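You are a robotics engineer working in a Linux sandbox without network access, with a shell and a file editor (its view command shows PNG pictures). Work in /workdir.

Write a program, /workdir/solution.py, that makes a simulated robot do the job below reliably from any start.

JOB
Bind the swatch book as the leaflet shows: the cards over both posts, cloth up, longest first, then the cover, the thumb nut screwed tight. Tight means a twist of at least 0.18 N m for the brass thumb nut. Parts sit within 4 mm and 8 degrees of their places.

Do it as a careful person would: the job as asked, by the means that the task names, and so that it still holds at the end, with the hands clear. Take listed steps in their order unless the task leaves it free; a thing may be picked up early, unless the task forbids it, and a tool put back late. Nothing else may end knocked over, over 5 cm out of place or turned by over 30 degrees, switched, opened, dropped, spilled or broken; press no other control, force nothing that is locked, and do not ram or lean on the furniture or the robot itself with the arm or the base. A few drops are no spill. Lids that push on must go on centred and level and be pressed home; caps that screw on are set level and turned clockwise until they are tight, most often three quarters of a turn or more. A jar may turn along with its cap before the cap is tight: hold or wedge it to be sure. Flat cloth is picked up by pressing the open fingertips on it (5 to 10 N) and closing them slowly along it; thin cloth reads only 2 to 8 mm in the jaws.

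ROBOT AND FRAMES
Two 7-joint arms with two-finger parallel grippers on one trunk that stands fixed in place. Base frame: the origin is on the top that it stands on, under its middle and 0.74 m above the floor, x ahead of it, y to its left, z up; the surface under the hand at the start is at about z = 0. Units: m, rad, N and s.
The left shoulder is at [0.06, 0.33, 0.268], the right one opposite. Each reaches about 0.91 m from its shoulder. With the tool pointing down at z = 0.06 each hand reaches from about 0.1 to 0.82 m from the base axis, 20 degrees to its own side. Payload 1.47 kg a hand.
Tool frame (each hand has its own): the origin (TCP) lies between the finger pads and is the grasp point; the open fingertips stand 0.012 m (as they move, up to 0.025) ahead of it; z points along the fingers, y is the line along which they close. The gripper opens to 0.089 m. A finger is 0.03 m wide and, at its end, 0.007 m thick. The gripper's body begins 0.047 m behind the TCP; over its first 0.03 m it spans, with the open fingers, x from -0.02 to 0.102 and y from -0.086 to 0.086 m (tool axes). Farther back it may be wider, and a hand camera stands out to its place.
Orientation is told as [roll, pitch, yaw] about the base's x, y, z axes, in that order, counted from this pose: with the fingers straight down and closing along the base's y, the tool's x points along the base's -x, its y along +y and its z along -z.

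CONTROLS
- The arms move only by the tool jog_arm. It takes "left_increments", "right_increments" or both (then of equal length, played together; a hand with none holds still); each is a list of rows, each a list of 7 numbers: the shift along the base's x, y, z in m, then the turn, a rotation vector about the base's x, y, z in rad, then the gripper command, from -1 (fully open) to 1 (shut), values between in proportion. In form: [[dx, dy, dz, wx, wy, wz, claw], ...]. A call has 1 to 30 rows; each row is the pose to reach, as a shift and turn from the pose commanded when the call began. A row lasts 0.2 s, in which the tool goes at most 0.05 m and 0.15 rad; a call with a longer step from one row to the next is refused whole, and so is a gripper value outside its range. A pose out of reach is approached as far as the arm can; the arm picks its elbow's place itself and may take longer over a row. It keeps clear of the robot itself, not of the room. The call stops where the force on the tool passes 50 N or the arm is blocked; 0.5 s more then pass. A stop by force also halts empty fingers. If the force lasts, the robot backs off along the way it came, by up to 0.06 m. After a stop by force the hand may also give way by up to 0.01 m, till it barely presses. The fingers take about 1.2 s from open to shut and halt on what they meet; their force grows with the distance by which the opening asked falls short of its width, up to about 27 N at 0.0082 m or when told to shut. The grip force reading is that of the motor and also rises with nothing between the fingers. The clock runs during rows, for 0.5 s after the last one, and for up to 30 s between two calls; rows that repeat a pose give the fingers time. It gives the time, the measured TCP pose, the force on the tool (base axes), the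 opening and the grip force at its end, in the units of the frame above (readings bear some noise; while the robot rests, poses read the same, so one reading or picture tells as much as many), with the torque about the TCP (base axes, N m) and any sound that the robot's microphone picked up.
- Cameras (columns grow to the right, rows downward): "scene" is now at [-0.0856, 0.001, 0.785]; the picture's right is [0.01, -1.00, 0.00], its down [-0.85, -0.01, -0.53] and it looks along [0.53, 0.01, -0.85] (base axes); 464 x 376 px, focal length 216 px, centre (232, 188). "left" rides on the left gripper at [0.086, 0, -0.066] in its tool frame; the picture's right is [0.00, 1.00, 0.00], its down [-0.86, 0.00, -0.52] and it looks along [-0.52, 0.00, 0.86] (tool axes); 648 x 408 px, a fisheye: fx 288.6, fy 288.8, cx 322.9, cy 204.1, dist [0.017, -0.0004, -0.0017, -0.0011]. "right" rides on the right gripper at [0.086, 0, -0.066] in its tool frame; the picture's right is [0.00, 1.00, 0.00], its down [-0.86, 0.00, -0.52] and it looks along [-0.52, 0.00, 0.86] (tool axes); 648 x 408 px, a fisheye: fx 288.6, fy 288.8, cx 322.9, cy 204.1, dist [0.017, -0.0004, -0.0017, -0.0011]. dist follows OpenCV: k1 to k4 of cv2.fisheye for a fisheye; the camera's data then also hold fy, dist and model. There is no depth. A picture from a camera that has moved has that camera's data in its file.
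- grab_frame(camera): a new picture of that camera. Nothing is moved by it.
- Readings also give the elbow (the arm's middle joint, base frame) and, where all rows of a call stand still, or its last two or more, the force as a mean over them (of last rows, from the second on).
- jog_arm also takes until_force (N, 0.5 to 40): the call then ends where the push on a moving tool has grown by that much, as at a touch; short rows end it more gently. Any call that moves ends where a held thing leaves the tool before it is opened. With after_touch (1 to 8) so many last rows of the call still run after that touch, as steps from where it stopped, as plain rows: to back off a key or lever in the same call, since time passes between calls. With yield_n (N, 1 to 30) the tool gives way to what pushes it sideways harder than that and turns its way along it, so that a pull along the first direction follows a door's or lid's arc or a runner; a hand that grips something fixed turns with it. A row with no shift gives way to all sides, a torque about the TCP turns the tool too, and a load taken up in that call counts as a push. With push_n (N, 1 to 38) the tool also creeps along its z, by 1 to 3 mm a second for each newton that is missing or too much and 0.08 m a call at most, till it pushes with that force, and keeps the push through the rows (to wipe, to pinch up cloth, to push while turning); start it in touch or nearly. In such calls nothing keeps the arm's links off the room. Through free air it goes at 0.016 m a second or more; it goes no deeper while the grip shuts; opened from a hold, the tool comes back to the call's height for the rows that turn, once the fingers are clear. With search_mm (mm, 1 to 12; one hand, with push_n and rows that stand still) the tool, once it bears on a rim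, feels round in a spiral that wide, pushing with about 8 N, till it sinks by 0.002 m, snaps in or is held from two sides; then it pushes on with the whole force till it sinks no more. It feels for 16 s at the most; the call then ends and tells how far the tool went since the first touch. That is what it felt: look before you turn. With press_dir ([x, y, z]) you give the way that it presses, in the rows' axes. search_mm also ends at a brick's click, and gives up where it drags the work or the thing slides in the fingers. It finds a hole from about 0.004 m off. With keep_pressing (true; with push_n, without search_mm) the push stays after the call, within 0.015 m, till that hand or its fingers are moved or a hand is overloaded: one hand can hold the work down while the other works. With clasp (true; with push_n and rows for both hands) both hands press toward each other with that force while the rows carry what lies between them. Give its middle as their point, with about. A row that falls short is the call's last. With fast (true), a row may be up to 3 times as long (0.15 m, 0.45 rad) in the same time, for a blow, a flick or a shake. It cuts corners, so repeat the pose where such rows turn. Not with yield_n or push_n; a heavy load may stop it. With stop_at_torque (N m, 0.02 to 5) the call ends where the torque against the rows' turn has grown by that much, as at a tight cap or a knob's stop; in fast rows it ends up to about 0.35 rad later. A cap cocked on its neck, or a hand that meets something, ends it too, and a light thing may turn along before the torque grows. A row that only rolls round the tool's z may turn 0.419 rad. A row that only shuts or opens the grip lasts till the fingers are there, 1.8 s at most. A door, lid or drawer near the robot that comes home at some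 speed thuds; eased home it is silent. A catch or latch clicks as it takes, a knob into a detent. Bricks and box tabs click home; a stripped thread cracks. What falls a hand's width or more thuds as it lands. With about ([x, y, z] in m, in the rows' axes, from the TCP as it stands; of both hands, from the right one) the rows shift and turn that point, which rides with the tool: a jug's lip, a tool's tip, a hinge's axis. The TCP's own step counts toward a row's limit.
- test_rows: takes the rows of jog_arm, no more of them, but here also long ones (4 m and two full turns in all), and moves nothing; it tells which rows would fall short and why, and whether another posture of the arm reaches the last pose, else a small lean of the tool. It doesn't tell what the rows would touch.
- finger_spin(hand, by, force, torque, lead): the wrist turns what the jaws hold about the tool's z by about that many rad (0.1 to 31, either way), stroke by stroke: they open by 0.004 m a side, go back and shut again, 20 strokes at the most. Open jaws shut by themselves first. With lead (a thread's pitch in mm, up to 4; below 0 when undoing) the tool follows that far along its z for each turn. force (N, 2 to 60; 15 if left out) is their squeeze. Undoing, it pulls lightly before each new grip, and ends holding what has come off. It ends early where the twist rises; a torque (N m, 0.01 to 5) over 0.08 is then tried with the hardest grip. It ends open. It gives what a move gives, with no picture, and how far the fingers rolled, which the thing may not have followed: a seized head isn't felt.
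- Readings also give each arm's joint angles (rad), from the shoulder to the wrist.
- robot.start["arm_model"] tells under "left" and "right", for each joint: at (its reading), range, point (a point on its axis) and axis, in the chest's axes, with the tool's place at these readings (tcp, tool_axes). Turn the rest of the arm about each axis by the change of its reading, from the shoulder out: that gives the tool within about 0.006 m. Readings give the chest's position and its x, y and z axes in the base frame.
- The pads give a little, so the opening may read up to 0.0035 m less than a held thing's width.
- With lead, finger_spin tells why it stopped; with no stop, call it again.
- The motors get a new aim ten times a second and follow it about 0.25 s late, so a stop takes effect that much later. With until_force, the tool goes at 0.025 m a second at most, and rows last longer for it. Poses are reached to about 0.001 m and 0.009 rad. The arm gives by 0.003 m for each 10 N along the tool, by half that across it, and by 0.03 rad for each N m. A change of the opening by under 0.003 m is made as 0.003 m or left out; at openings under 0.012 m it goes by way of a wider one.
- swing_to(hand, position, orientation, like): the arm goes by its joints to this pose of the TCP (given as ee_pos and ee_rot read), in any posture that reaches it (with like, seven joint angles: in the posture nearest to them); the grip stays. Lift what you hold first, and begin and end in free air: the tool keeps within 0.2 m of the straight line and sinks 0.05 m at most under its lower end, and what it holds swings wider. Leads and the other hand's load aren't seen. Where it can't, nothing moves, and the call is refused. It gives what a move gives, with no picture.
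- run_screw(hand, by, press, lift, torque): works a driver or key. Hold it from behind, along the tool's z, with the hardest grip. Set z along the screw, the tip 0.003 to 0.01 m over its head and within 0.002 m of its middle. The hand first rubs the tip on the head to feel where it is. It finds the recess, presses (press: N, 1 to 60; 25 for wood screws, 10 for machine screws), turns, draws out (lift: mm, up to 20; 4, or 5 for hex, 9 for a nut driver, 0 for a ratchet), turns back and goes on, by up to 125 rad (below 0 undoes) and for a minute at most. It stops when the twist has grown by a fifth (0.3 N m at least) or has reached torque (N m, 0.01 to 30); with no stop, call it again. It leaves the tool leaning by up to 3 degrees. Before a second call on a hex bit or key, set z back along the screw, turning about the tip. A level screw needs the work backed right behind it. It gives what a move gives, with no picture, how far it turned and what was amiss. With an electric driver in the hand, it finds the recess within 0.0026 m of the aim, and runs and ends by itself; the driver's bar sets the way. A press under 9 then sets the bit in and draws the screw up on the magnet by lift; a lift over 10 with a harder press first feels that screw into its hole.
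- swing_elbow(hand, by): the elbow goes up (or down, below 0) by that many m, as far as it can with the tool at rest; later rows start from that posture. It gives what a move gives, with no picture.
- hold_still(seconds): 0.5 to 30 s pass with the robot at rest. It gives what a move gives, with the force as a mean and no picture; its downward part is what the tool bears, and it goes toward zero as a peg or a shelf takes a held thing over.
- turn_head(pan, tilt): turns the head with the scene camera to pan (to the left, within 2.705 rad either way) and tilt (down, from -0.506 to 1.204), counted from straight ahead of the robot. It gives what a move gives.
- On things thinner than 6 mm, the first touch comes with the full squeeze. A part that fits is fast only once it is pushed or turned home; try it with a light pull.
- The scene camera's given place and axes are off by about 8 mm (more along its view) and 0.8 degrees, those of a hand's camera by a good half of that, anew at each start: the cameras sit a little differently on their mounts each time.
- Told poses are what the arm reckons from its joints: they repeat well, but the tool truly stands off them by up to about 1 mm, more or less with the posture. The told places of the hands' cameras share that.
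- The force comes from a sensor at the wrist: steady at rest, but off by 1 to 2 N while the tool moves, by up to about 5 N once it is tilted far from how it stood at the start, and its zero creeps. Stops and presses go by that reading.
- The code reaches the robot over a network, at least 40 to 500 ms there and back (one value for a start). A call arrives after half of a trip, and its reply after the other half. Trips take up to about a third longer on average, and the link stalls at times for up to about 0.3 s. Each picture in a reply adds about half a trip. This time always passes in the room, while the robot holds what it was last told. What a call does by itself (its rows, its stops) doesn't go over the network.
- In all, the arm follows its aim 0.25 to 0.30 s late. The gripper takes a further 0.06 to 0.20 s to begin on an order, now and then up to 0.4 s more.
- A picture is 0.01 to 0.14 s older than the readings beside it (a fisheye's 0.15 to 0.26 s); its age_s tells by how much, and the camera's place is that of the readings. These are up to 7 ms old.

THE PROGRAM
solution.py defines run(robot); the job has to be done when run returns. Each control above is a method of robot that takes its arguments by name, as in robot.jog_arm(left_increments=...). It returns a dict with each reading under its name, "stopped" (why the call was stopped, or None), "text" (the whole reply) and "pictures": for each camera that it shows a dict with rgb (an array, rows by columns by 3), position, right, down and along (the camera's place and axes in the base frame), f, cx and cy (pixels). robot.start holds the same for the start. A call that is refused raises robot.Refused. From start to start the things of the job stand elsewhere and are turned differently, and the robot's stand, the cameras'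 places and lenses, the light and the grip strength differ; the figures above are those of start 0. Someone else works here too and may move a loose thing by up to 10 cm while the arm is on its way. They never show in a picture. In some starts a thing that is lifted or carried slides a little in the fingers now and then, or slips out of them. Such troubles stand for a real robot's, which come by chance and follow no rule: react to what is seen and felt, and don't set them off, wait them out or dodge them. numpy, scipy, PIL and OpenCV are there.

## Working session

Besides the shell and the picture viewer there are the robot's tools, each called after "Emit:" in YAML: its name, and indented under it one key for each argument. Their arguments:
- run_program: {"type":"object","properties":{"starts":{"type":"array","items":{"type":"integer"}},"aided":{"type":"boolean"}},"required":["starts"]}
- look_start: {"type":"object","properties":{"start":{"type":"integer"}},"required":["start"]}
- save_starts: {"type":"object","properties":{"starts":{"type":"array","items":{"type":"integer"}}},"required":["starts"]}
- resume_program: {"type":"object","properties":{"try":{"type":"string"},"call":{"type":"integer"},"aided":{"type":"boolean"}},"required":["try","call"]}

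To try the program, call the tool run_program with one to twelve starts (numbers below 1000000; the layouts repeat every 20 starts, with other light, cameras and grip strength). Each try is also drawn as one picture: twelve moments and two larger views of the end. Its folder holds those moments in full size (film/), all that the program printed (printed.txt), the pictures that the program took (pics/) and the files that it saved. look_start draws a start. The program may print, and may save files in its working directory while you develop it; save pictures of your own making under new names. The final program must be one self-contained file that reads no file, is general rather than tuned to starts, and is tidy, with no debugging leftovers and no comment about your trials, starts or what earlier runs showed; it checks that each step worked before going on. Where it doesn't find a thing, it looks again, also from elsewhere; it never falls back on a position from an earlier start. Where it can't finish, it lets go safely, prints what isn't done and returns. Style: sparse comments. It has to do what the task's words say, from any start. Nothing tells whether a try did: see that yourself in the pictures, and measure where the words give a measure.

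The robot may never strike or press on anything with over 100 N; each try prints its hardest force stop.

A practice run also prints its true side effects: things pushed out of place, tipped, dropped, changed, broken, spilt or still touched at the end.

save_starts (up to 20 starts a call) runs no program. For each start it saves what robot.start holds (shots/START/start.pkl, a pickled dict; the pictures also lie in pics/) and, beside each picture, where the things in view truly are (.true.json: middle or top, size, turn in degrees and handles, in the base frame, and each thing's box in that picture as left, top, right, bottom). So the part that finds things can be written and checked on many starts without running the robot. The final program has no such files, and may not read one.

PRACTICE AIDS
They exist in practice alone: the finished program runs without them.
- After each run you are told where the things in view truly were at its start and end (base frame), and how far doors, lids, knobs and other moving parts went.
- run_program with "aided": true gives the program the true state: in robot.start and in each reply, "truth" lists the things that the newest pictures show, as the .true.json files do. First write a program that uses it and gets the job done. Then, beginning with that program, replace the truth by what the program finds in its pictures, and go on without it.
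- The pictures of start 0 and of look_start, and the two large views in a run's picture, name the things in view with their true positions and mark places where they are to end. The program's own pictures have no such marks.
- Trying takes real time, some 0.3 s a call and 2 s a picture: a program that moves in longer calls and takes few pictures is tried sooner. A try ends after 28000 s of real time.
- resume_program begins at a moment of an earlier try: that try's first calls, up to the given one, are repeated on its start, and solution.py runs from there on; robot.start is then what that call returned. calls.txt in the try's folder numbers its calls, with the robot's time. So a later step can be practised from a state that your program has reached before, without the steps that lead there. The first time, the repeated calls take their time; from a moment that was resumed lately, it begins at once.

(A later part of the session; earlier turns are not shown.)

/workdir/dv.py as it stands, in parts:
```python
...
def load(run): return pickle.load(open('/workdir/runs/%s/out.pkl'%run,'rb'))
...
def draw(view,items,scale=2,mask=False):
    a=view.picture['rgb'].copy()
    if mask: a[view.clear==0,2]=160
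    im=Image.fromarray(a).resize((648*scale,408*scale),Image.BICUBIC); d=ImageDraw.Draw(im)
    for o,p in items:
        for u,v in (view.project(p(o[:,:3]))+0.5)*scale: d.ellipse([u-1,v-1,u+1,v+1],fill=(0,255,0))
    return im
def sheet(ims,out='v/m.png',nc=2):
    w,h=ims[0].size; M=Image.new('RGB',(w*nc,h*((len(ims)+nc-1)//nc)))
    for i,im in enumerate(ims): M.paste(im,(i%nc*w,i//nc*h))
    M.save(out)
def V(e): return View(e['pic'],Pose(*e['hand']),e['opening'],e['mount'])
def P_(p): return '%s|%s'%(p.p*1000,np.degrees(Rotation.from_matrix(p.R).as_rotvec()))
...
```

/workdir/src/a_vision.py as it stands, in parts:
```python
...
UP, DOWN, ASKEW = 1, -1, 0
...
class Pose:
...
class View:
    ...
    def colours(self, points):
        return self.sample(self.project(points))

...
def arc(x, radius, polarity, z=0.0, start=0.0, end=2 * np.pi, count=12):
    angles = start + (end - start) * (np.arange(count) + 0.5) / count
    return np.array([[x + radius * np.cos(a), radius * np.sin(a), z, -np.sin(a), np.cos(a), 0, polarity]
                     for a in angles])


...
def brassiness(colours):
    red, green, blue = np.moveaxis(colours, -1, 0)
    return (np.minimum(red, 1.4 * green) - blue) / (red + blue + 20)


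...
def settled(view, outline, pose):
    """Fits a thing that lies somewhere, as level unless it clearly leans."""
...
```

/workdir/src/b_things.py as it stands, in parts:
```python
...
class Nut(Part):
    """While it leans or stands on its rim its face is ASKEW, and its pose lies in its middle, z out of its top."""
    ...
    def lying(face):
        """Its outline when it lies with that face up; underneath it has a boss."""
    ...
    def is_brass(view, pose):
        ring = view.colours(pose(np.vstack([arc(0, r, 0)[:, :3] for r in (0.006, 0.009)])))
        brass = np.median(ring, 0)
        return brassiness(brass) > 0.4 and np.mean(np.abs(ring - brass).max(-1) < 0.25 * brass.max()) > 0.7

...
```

```bash
cd /workdir; sed -n '/DROP (0.078/,$p' runs/030_start1/log.txt | grep -v ' pic ' | grep -v 'look_at_book\|search_views' | cut -c1-250 | head -50; echo ======; sed -n '/DROP (-0.1, -0.328/,$p' runs/030_start3/log.txt | grep -v ' pic ' | grep -v 'look_at_book\|search_views' | cut -c1-215 | head -40; grep -c . runs/030_start3/log.txt;  sed -n '1,/DROP/p' runs/030_start3/log.txt | grep -v ' pic ' | tail -42 | cut -c1-215
```

```text
!!!! DROP (0.078, 0.0, 0.06, 0, 0.3)
79 207.8 _exp<run<run r [522.3 -10.4  97.2] rot[0.002, 0.298, -0.005] F[0.1, 0.1, 0.0] T[-0.04, 0.02, 0.0] op39.6 [] 
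80 209.1 _exp<run<run r [522.3 -11.2 196.4] rot[0.002, 0.298, -0.005] F[0.2, -0.3, -0.6] T[0.0, 0.04, -0.01] op39.6 [] 
81 210.8 _exp<run<run r [522.5 -10.6 197.3] rot[0.002, 0.298, -0.005] F[0.2, -0.1, 0.0] T[0.01, 0.03, -0.01] op0.0 [] 
82 212.8 let_go<check_hold<_exp r [522.5 -10.6 197.3] rot[0.002, 0.298, -0.005] F[0.3, -0.1, 0.0] T[-0.01, 0.04, -0.01] op46.4 [] 
82 ## check_hold -> False None (best 0.00 of 0)
84 214.9 travel<approach<pick r [518.2 -10.3 155.8] rot[0.002, -0.002, -0.002] F[0.3, -0.2, 0.5] T[0.01, 0.05, 0.0] op46.4 [] 
85 ## spot -> True the thumb nut face 1 [535.93 -10.59  15.  ]|[0. 0. 0.] (best 0.70 of 14)
85 ## spot -> False the 151 mm card face 1 [392.3   84.24  39.72]|[-0.   -0.   -0.12] (best 1.00 of 43)
85 ## spot -> True the 106 mm card face 1 [ 488.14 -104.97   39.83]|[-0.   -0.    0.06] (best 1.00 of 2)
85 ## spot -> False the 85 mm card face 1 [ 325.98 -105.6    40.23]|[0.   0.   0.09] (best 1.00 of 43)
85 ## spot -> True the 66 mm card face 1 [488.22  85.06  39.01]|[0.   0.   0.16] (best 0.98 of 3)
85 ## pick -> False  (best 0.98 of 3)
86 222.0 travel<approach<pick r [535.8 -10.9 139.8] rot[0.002, -0.002, -0.003] F[0.3, -0.3, 0.2] T[0.02, 0.06, 0.0] op46.4 [] 
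87 ## spot -> False the thumb nut face 1 [535.93 -10.59  15.  ]|[0. 0. 0.] (best 0.70 of 24)
87 ## fit_askew 1 views [537.6  -10.3   15.84] axis [ 0.61  0.01 -0.79] sup 0.82
87 ## fit_askew 1 views [623.54  94.33  -8.92] axis [ 0.32 -0.23  0.92] sup 0.00
87 ## pick -> False  (best 0.84 of 128)
88 226.7 travel<pick_askew<lay_flat r [537.2 -60.1 135.7] rot[0.0, -0.002, 0.0] F[0.4, -0.1, 0.1] T[0.0, 0.06, 0.0] op88.9 [] 
90 228.7 travel<pick_askew<lay_flat r [537.4  39.6 135.7] rot[0.0, -0.002, 0.0] F[0.2, 0.0, 0.5] T[-0.01, 0.03, 0.0] op88.9 [] 
91 ## fit_askew 2 views [538.96 -10.49  12.96] axis [ 0.61 -0.01 -0.79] sup 0.90
92 231.5 travel<pick_askew<lay_flat r [539.3 -10.8 113. ] rot[-0.002, -0.002, -0.026] F[0.3, 0.3, 0.4] T[-0.05, 0.04, 0.0] op44.4 [] 
93 234.2 pick_askew<lay_flat<add r [539.  -10.4  62.3] rot[-0.002, -0.002, -0.026] F[0.3, 0.2, 0.6] T[-0.05, 0.05, 0.0] op44.4 ['until_force'] 
94 236.3 pick_askew<lay_flat<add r [538.4  -9.8  41.5] rot[-0.002, -0.002, -0.026] F[0.3, 0.0, 0.1] T[-0.02, 0.04, -0.01] op44.4 ['until_force'] stopped in row 7 (right hand): the force on the tool changed by as muc / stopped in row 7 (right hand): t
95 237.3 pick_askew<lay_flat<add r [538.5 -10.8  43.6] rot[-0.002, -0.002, -0.026] F[0.3, 0.1, 0.4] T[-0.04, 0.05, -0.01] op44.4 [] 
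96 238.6 grip<pick_askew<lay_flat r [538.7 -10.6  43.5] rot[-0.002, -0.002, -0.026] F[0.3, 0.0, 0.1] T[-0.01, 0.05, 0.0] op0.0 [] stopped in row 1 (right hand): the held thing left the tool; the comma / stopped in row 1 (right hand): the held thing l
97 240.5 let_go<pick_askew<lay_flat r [538.7 -10.4  43.5] rot[-0.002, -0.002, -0.026] F[0.3, -0.1, 0.1] T[0.0, 0.04, -0.01] op44.0 [] 
98 241.8 rise<pick_askew<lay_flat r [538.4 -10.6 140.6] rot[0.0, -0.003, -0.026] F[0.5, 0.2, 0.4] T[-0.04, 0.08, 0.01] op44.0 [] 
98 ## pick_askew -> False  (best 0.90 of 30)
98 ## lay_flat -> None  (best 0.90 of 30)
99 243.4 travel<approach<pick r [537.8 -10.6 140.5] rot[-0.001, -0.002, -0.004] F[0.6, 0.0, 0.2] T[-0.02, 0.09, 0.0] op47.3 [] 
100 ## spot -> False the thumb nut face 1 [537.6  -10.3   15.84]|[0. 0. 0.] (best 0.67 of 24)
100 ## fit_askew 1 views [531.36 -14.92   4.67] axis [ 0.09 -0.02 -1.  ] sup 0.81
100 ## fit_askew 1 views [611.63  84.14   9.06] axis [-0.35  0.18  0.92] sup 0.00
100 ## pick -> False  (best 0.81 of 128)
101 248.2 travel<pick_askew<lay_flat r [530.9 -65.  125.2] rot[-0.001, 0.0, -0.002] F[0.2, 0.2, 0.4] T[-0.04, 0.03, -0.01] op88.9 [] 
103 250.3 travel<pick_askew<lay_flat r [531.5  35.2 124.4] rot[-0.003, 0.001, -0.002] F[0.2, 0.0, 0.3] T[-0.02, 0.04, -0.01] op88.9 [] 
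104 ## fit_askew 2 views [529.6  -14.85   5.95] axis [-0.02 -0.03 -1.  ] sup 0.00
105 253.0 travel<pick_askew<lay_flat r [535.  -14.3 105.2] rot[0.0, 0.0, 0.066] F[0.5, 0.1, 0.5] T[-0.02, 0.07, -0.01] op43.6 [] 
106 255.7 pick_askew<lay_flat<add r [534.9 -14.3  54.1] rot[0.0, 0.002, 0.066] F[0.2, 0.0, 0.4] T[-0.02, 0.04, 0.0] op43.6 ['until_force'] 
107 257.8 pick_askew<lay_flat<add r [534.4 -14.3  36.3] rot[-0.002, 0.002, 0.065] F[0.3, -0.2, 0.3] T[0.02, 0.06, -0.01] op43.6 ['until_force'] stopped in row 7 (right hand): the force on the tool changed by as muc / stopped in row 7 (right hand): th
108 258.7 pick_askew<lay_flat<add r [535.9 -15.1  39. ] rot[0.0, 0.0, 0.065] F[0.3, -0.2, 0.3] T[0.0, 0.05, -0.01] op43.6 [] 
109 260.6 grip<pick_askew<lay_flat r [536.  -15.1  39.4] rot[0.0, 0.0, 0.065] F[0.3, 0.1, 1.9] T[0.01, 0.04, -0.01] op0.0 [] 
110 262.3 let_go<pick_askew<lay_flat r [535.4 -14.8  39.2] rot[0.0, 0.0, 0.065] F[0.4, -0.1, 0.2] T[-0.01, 0.07, -0.01] op44.0 [] 
111 263.6 rise<pick_askew<lay_flat r [535.3 -14.6 141.7] rot[0.002, -0.002, 0.065] F[0.7, -0.3, 0.3] T[0.02, 0.11, -0.01] op44.0 [] 
111 ## pick_askew -> False  (best 0.75 of 30)
111 ## lay_flat -> None  (best 0.75 of 30)
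112 265.1 travel<approach<pick r [531.5 -15.1 140.3] rot[0.0, 0.0, 0.0] F[0.4, 0.1, 0.2] T[-0.03, 0.07, -0.01] op46.9 [] 
113 ## spot -> False the thumb nut face 1 [531.36 -14.92   4.67]|[0. 0. 0.] (best 0.70 of 24)
113 ## fit_askew 1 views [530.84 -12.87   4.65] axis [ 0.06 -0.02 -1.  ] sup 0.78
======
!!!! DROP (-0.1, -0.328, -0.005, 0, 0.0)
89 203.3 _exp<run<run r [ 340.8 -338.    51.9] rot[-0.002, 0.002, 0.0] F[0.0, 0.0, 0.2] T[0.01, 0.0, 0.0] op39.6 [] ]
90 204.5 _exp<run<run r [ 340.7 -337.6  152.4] rot[0.0, -0.002, 0.0] F[0.0, -0.1, -0.4] T[0.03, -0.01, -0.01] op39.6 [] ]
91 206.2 _exp<run<run r [ 340.8 -337.7  152.3] rot[0.0, 0.0, 0.0] F[0.0, -0.2, -0.3] T[0.04, 0.0, -0.01] op0.0 [] ]
92 208.1 let_go<check_hold<_exp r [ 340.8 -337.7  152.3] rot[0.0, 0.0, 0.0] F[0.0, 0.0, -0.2] T[0.01, 0.0, 0.0] op45.7 [] ]
92 ## check_hold -> False None (best 0.00 of 0)
94 210.7 travel<approach<pick r [ 341.8 -336.6  144.1] rot[0.004, -0.004, 1.027] F[-0.1, -0.4, 0.3] T[0.07, 0.0, -0.01] op33.5 [] ]
95 214.2 travel<approach<pick r [ 340.7 -338.   143.2] rot[-0.005, 0.005, -0.916] F[0.1, -0.2, -0.1] T[0.04, 0.02, 0.0] op33.5 [] ]
96 217.7 travel<approach<pick r [ 340.4 -338.7  141.3] rot[-0.003, 0.002, -2.852] F[-0.1, -0.5, 0.0] T[0.08, -0.02, 0.01] op33.5 [] ]
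97 221.6 travel<approach<pick r [ 340.  -338.9  139.6] rot[-0.002, 0.007, 1.492] F[0.1, -0.2, -0.1] T[0.04, 0.01, 0.01] op33.5 [] ]
98 ## spot -> False the thumb nut face 1 [ 340.78 -338.09   22.78]|[0. 0. 0.] (best 0.94 of 4)
101 ## spot -> True the thumb nut face 1 [ 338.89 -337.31   15.  ]|[0. 0. 0.] (best 0.98 of 14)
101 ## search -> None  (best 0.98 of 14)
101 ## pick -> False  (best 0.98 of 14)
102 235.1 travel<approach<pick r [ 335.2 -341.6  168.5] rot[-0.003, 0.005, 1.07] F[0.0, -0.2, -0.1] T[0.04, 0.0, 0.0] op45.7 [] ]
103 238.6 travel<approach<pick r [ 335.8 -342.5  158.9] rot[0.0, -0.002, -0.885] F[-0.5, -0.4, 0.1] T[0.08, -0.06, 0.0] op45.7 [] ]
104 242.1 travel<approach<pick r [ 336.9 -343.1  149.6] rot[-0.004, 0.004, -2.829] F[-0.1, -0.4, 0.0] T[0.07, -0.02, 0.0] op45.7 [] ]
105 245.9 travel<approach<pick r [ 338.5 -343.8  140.6] rot[0.002, 0.005, 1.506] F[-0.1, -0.5, 0.0] T[0.08, -0.02, 0.0] op45.7 [] ]
106 ## spot -> False the thumb nut face 1 [ 338.89 -337.31   15.  ]|[0. 0. 0.] (best 0.91 of 4)
109 ## spot -> True the thumb nut face 1 [ 338.77 -337.25   15.  ]|[0. 0. 0.] (best 1.00 of 14)
109 ## search -> None  (best 1.00 of 14)
109 ## pick -> False  (best 1.00 of 14)
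110 259.4 travel<approach<pick r [ 335.7 -340.   168.8] rot[-0.001, 0.006, 1.077] F[0.0, -0.5, -0.2] T[0.07, -0.01, 0.0] op45.7 [] ]
111 262.9 travel<approach<pick r [ 335.9 -341.1  159.7] rot[-0.002, 0.003, -0.878] F[-0.1, -0.5, 0.1] T[0.07, -0.02, 0.0] op45.7 [] ]
112 266.4 travel<approach<pick r [ 337.2 -342.5  149.9] rot[-0.001, 0.0, -2.831] F[-0.3, -0.3, 0.1] T[0.03, -0.04, -0.01] op45.7 [] ]
113 270.3 travel<approach<pick r [ 338.2 -343.   140.3] rot[0.004, 0.004, 1.503] F[-0.1, -0.3, 0.2] T[0.05, -0.01, 0.0] op45.7 [] ]
114 ## spot -> False the thumb nut face 1 [ 338.77 -337.25   15.  ]|[0. 0. 0.] (best 0.88 of 4)
117 ## spot -> True the thumb nut face 1 [ 338.56 -337.64   15.  ]|[0. 0. 0.] (best 0.98 of 14)
117 ## search -> None  (best 0.98 of 14)
117 ## pick -> False  (best 0.98 of 14)
118 283.6 travel<approach<pick r [ 335.3 -340.4  169.6] rot[0.004, 0.003, 1.077] F[0.0, -0.2, 0.2] T[0.06, 0.01, 0.01] op45.7 [] ]
119 287.2 travel<approach<pick r [ 335.4 -341.9  159.3] rot[0.0, 0.001, -0.877] F[-1.1, -0.2, -0.3] T[0.04, -0.12, 0.0] op45.7 [] ]
120 290.7 travel<approach<pick r [ 336.8 -342.8  149.7] rot[0.0, 0.0, -2.833] F[-0.3, -0.5, 0.2] T[0.07, -0.03, 0.0] op45.7 [] ]
121 294.6 travel<approach<pick r [ 337.6 -344.1  139.4] rot[0.0, 0.004, 1.496] F[-0.2, -0.3, 0.3] T[0.06, -0.01, 0.0] op45.7 [] ]
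122 ## spot -> False the thumb nut face 1 [ 338.56 -337.64   15.  ]|[0. 0. 0.] (best 0.91 of 4)
125 ## spot -> True the thumb nut face 1 [ 338.76 -337.44   15.  ]|[0. 0. 0.] (best 1.00 of 14)
125 ## search -> None  (best 1.00 of 14)
125 ## pick -> False  (best 1.00 of 14)
126 308.2 travel<approach<pick r [ 335.1 -340.6  168.2] rot[-0.003, 0.007, 1.075] F[-0.3, -0.5, 0.0] T[0.08, -0.03, 0.0] op46.4 [] ]
127 311.7 travel<approach<pick r [ 335.6 -341.3  158.6] rot[-0.003, 0.0, -0.879] F[-0.2, -0.4, 0.1] T[0.06, -0.03, 0.0] op46.4 [] ]
344
43 125.5 let_go<check_hold<add r [ 360.6 -276.1  140.1] rot[0.0, -0.002, 0.0] F[0.1, -0.1, 0.1] T[0.03, 0.02, 0.0] op46.4 [] ]
43 ## check_hold -> False None (best 0.00 of 0)
44 127.1 travel<approach<pick r [ 360.4 -276.1  197.9] rot[0.0, -0.002, 0.0] F[0.0, 0.0, 0.1] T[0.01, 0.01, 0.0] op46.4 [] ]
45 ## spot -> True the thumb nut face 1 [ 358.15 -290.75   42.  ]|[0. 0. 0.] (best 0.89 of 15)
45 ## spot -> False the 140 mm card face 1 [ 489.6  -190.44   39.35]|[-0.87 -5.53  0.37] (best 1.00 of 10)
45 ## spot -> True the cover face 1 [ 292.54 -190.12   41.39]|[-0.    0.    0.07] (best 1.00 of 2)
45 ## pick -> False  (best 1.00 of 2)
46 130.7 travel<approach<pick r [ 357.6 -291.   140.5] rot[0.0, -0.002, 0.0] F[0.0, 0.0, 0.3] T[0.02, 0.0, 0.01] op46.4 [] ]
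47 ## spot -> True the thumb nut face 1 [ 359.57 -290.44   38.97]|[-0.  0.  0.] (best 0.98 of 4)
47 ## spot -> False the 140 mm card face 1 [ 489.6  -190.44   39.35]|[-0.87 -5.53  0.37] (best 1.00 of 11)
47 ## spot -> True the cover face 1 [ 292.44 -189.63   41.69]|[-0.    0.    0.15] (best 1.00 of 2)
48 134.0 approach<pick<add r [ 359.5 -290.5   83.9] rot[-0.001, -0.002, 0.0] F[0.1, -0.3, 0.1] T[0.06, 0.0, -0.01] op46.4 [] ]
49 ## spot -> True the thumb nut face 1 [ 359.14 -290.42   40.33]|[ 0.  0. -0.] (best 0.98 of 4)
50 135.5 pick<add<_exp r [ 358.6 -290.3   75.1] rot[-0.001, -0.002, 0.0] F[-0.2, -0.1, 0.5] T[0.03, -0.03, 0.0] op46.4 ['until_force'] ]
51 137.4 pick<add<_exp r [ 359.4 -290.6   53.4] rot[-0.001, -0.002, 0.0] F[-0.1, -0.5, 0.5] T[0.07, 0.0, 0.01] op46.4 ['until_force'] ]
52 139.3 grip<pick<add r [ 359.  -290.5   53.4] rot[0.0, -0.002, 0.0] F[0.2, 0.1, 0.3] T[0.0, 0.03, 0.0] op28.1 [] ]
53 ## check_hold -> True [  0.35  -0.17 -13.02]|[-0.04 -0.32 -0.  ] (best 0.94 of 1)
53 ## pick -> True  (best 0.94 of 1)
54 141.2 rise<lift<add r [ 358.6 -290.8  139.1] rot[0.0, -0.003, 0.0] F[-0.3, 0.1, -0.1] T[0.0, -0.04, 0.0] op0.0 [] stopped in row 6 (right hand): the held thing left the tool; the comma] / stopped in row 6 (right 
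55 143.1 let_go<check_hold<add r [ 358.6 -290.7  139.1] rot[0.0, -0.002, 0.0] F[-0.1, -0.1, -0.1] T[0.02, -0.01, -0.01] op45.7 [] ]
55 ## check_hold -> False None (best 0.00 of 0)
56 144.7 travel<approach<pick r [ 358.9 -291.   196.2] rot[0.0, -0.002, 0.0] F[0.0, -0.1, 0.2] T[0.02, 0.01, 0.0] op45.7 [] ]
57 ## spot -> True the thumb nut face 1 [ 356.28 -304.43   42.  ]|[0. 0. 0.] (best 0.94 of 15)
57 ## spot -> False the 140 mm card face 1 [ 489.6  -190.44   39.35]|[-0.87 -5.53  0.37] (best 1.00 of 10)
57 ## spot -> True the cover face 1 [ 292.36 -189.91   41.28]|[-0.    0.   -0.04] (best 1.00 of 2)
57 ## pick -> False  (best 1.00 of 2)
58 148.5 travel<approach<pick r [ 356.5 -304.3  140.1] rot[-0.001, -0.002, 0.0] F[-0.2, -0.1, -0.1] T[0.02, -0.03, -0.01] op45.7 [] ]
59 ## spot -> True the thumb nut face 1 [ 357.38 -304.48   39.58]|[-0.  0.  0.] (best 0.94 of 5)
59 ## spot -> False the 140 mm card face 1 [ 489.6  -190.44   39.35]|[-0.87 -5.53  0.37] (best 1.00 of 12)
59 ## spot -> True the cover face 1 [ 292.41 -189.61   41.32]|[-0.    0.    0.09] (best 1.00 of 2)
60 152.0 approach<pick<add r [ 357.3 -304.6   84. ] rot[-0.001, -0.002, 0.002] F[0.2, -0.1, 0.5] T[0.02, 0.04, 0.01] op45.7 [] ]
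61 ## spot -> True the thumb nut face 1 [ 357.43 -304.1    40.45]|[-0.  0.  0.] (best 0.98 of 4)
62 153.5 pick<add<_exp r [ 357.5 -304.4   74.8] rot[-0.001, -0.002, 0.0] F[0.1, 0.1, 0.4] T[-0.01, 0.01, 0.0] op45.7 ['until_force'] ]
63 155.4 pick<add<_exp r [ 356.9 -304.3   53.2] rot[-0.001, -0.002, 0.0] F[-0.2, 0.1, 0.3] T[0.0, -0.03, 0.01] op45.7 ['until_force'] ]
64 157.3 grip<pick<add r [ 356.9 -304.2   53.2] rot[0.0, -0.002, 0.0] F[-0.2, -0.1, 0.0] T[0.03, -0.03, 0.0] op28.1 [] ]
65 ## check_hold -> True [  0.81  -0.14 -13.26]|[-0.11 -0.33  0.  ] (best 0.95 of 1)
65 ## pick -> True  (best 0.95 of 1)
66 159.6 rise<lift<add r [ 357.1 -303.9  140.6] rot[0.0, -0.002, 0.0] F[0.1, -0.2, -0.5] T[0.04, 0.01, -0.01] op28.1 [] ]
67 ## check_hold -> True [  0.72  -0.16 -13.17]|[-0.19 -0.12 -0.  ] (best 0.94 of 1)
68 164.4 travel<_exp<run r [ 295.8 -272.4  164. ] rot[0.016, 1.499, -1.985] F[0.1, 0.0, -0.6] T[-0.02, -0.05, -0.06] op28.1 [] ]
69 169.3 _exp<run<run r [ 295.2 -272.7   63.9] rot[0.024, 1.499, -1.976] F[0.2, -0.1, -0.3] T[-0.08, -0.02, -0.05] op28.1 ['until_force'] ]
!!!! DROP (-0.14, -0.25, 0.035, -2.0, 1.5)
```

```bash
cd /workdir && cat > t46.py <<'E'
from dv import *
d=load('030_start3'); ims=[]
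for e in d:
    if e['n'] in (98,101,106): ims.append(draw(V(e),[],1,True))
    if e['n']==106:
        v=V(e); p,s=settled(v,Nut.lying(UP),Pose((.33889,-.33731,.015))); print(P_(p),s,Nut.is_brass(v,p))
        ring = v.colours(p(np.vstack([arc(0, r, 0)[:, :3] for r in (0.006, 0.009)]))); print(np.median(ring,0),brassiness(np.median(ring,0)))
d=load('030_start1')
for e in d:
    if e['n'] in (87,100,104): ims.append(draw(V(e),[],1,True))
sheet(ims,nc=3)
E
python3 t46.py
```

```text
[ 338.69 -337.67   16.02]|[ 0. -0.  0.] 0.90625 False
[254.43 237.36 120.27] 0.3398939
```

View /workdir/v/m.png

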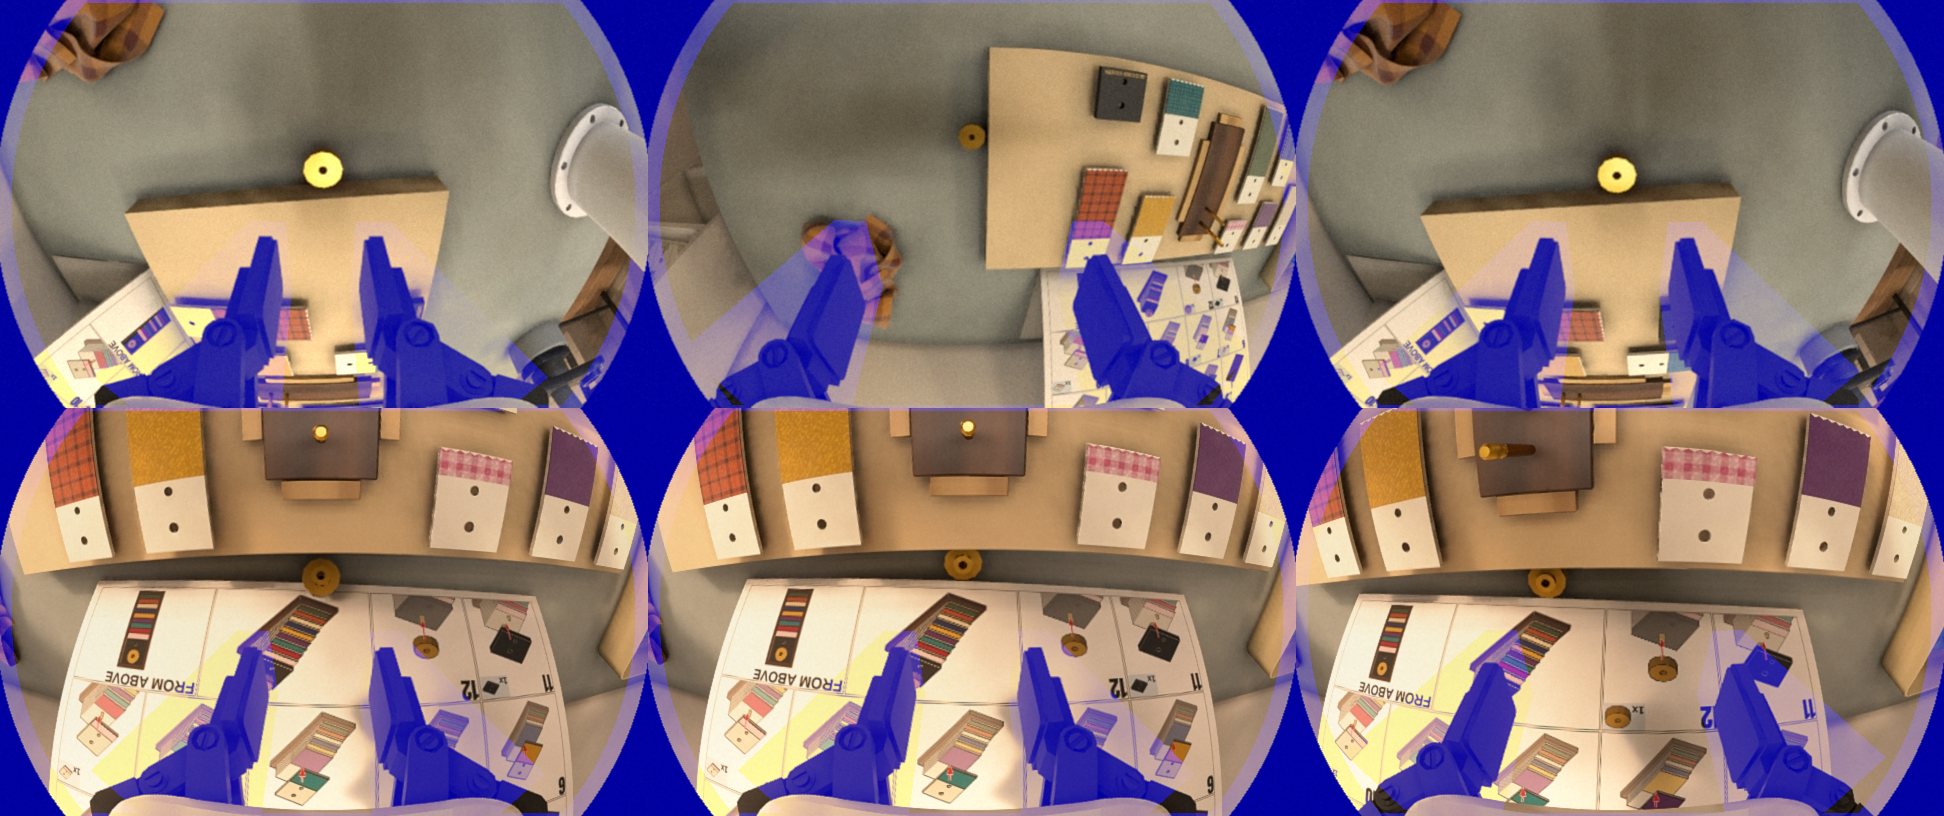

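```bash
cd /workdir && grep -h -o "leaflet middle [^;]*" -r runs/*/ --include=*.txt 2>/dev/null | sort | uniq | head -5; python3 - <<'E'
import json,glob
for f in sorted(glob.glob('/workdir/shots/*/pics/*scene*.true.json'))[:24]:
    T=json.load(open(f)); T=T if isinstance(T,list) else T.get('things',T)
    g={t['name']:t for t in T}
    L=[t for n,t in g.items() if 'leaflet' in n]; B=[t for n,t in g.items() if 'board' in n]
    if L and B: print(f.split('/')[3],[round(a-b,3) for a,b in zip(L[0]['centre'],B[0]['centre'])],L[0].get('size'),L[0].get('yaw'),L[0].get('foot_top_z'),B[0]['size'],B[0]['yaw'])
E
```

```text
0 [0.255, 0.01, 0.115] [0.42, 0.193, 0.265] -89.0 [0.0, 0.265] [0.62, 0.268, 0.036] -90.0
1 [0.263, -0.007, 0.115] [0.42, 0.193, 0.265] -92.0 [0.0, 0.265] [0.62, 0.268, 0.036] -90.0
10 [0.25, -0.002, 0.115] [0.42, 0.193, 0.265] -91.0 [0.0, 0.265] [0.62, 0.268, 0.036] -90.0
11 [0.263, -0.082, 0.115] [0.42, 0.193, 0.265] -90.0 [0.0, 0.265] [0.62, 0.268, 0.036] -90.0
12 [0.263, 0.027, 0.115] [0.42, 0.193, 0.265] -92.0 [0.0, 0.265] [0.62, 0.268, 0.036] -90.0
13 [0.253, 0.003, 0.115] [0.42, 0.193, 0.265] -91.0 [0.0, 0.265] [0.62, 0.268, 0.036] -90.0
14 [0.265, -0.025, 0.115] [0.42, 0.193, 0.265] -91.0 [0.0, 0.265] [0.62, 0.268, 0.036] -90.0
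15 [0.255, 0.025, 0.115] [0.42, 0.193, 0.265] -92.0 [0.0, 0.265] [0.62, 0.268, 0.036] -90.0
16 [0.261, -0.076, 0.115] [0.42, 0.193, 0.265] -90.0 [0.0, 0.265] [0.62, 0.268, 0.036] -90.0
17 [0.252, 0.015, 0.115] [0.42, 0.193, 0.265] -89.0 [0.0, 0.265] [0.62, 0.268, 0.036] -90.0
18 [0.261, -0.035, 0.115] [0.42, 0.193, 0.265] -92.0 [0.0, 0.265] [0.62, 0.268, 0.036] -90.0
19 [0.259, 0.033, 0.115] [0.42, 0.193, 0.265] -90.0 [0.0, 0.265] [0.62, 0.268, 0.036] -90.0
2 [0.256, 0.017, 0.115] [0.42, 0.193, 0.265] -91.0 [0.0, 0.265] [0.62, 0.268, 0.036] -90.0
3 [0.259, -0.025, 0.115] [0.42, 0.193, 0.265] -93.0 [0.0, 0.265] [0.62, 0.268, 0.036] -90.0
34 [0.265, -0.025, 0.115] [0.42, 0.193, 0.265] -91.0 [0.0, 0.265] [0.62, 0.268, 0.036] -90.0
39 [0.259, 0.033, 0.115] [0.42, 0.193, 0.265] -90.0 [0.0, 0.265] [0.62, 0.268, 0.036] -90.0
4 [0.262, 0.016, 0.115] [0.42, 0.193, 0.265] -91.0 [0.0, 0.265] [0.62, 0.268, 0.036] -90.0
5 [0.259, 0.005, 0.115] [0.42, 0.193, 0.265] -88.0 [0.0, 0.265] [0.62, 0.268, 0.036] -90.0
54 [0.265, -0.025, 0.115] [0.42, 0.193, 0.265] -91.0 [0.0, 0.265] [0.62, 0.268, 0.036] -90.0
6 [0.252, -0.024, 0.115] [0.42, 0.193, 0.265] -88.0 [0.0, 0.265] [0.62, 0.268, 0.036] -90.0
7 [0.264, 0.014, 0.115] [0.42, 0.193, 0.265] -88.0 [0.0, 0.265] [0.62, 0.268, 0.036] -90.0
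74 [0.265, -0.025, 0.115] [0.42, 0.193, 0.265] -91.0 [0.0, 0.265] [0.62, 0.268, 0.036] -90.0
8 [0.257, 0.109, 0.115] [0.42, 0.193, 0.265] -93.0 [0.0, 0.265] [0.62, 0.268, 0.036] -90.0
9 [0.261, 0.001, 0.115] [0.42, 0.193, 0.265] -89.0 [0.0, 0.265] [0.62, 0.268, 0.036] -90.0
```

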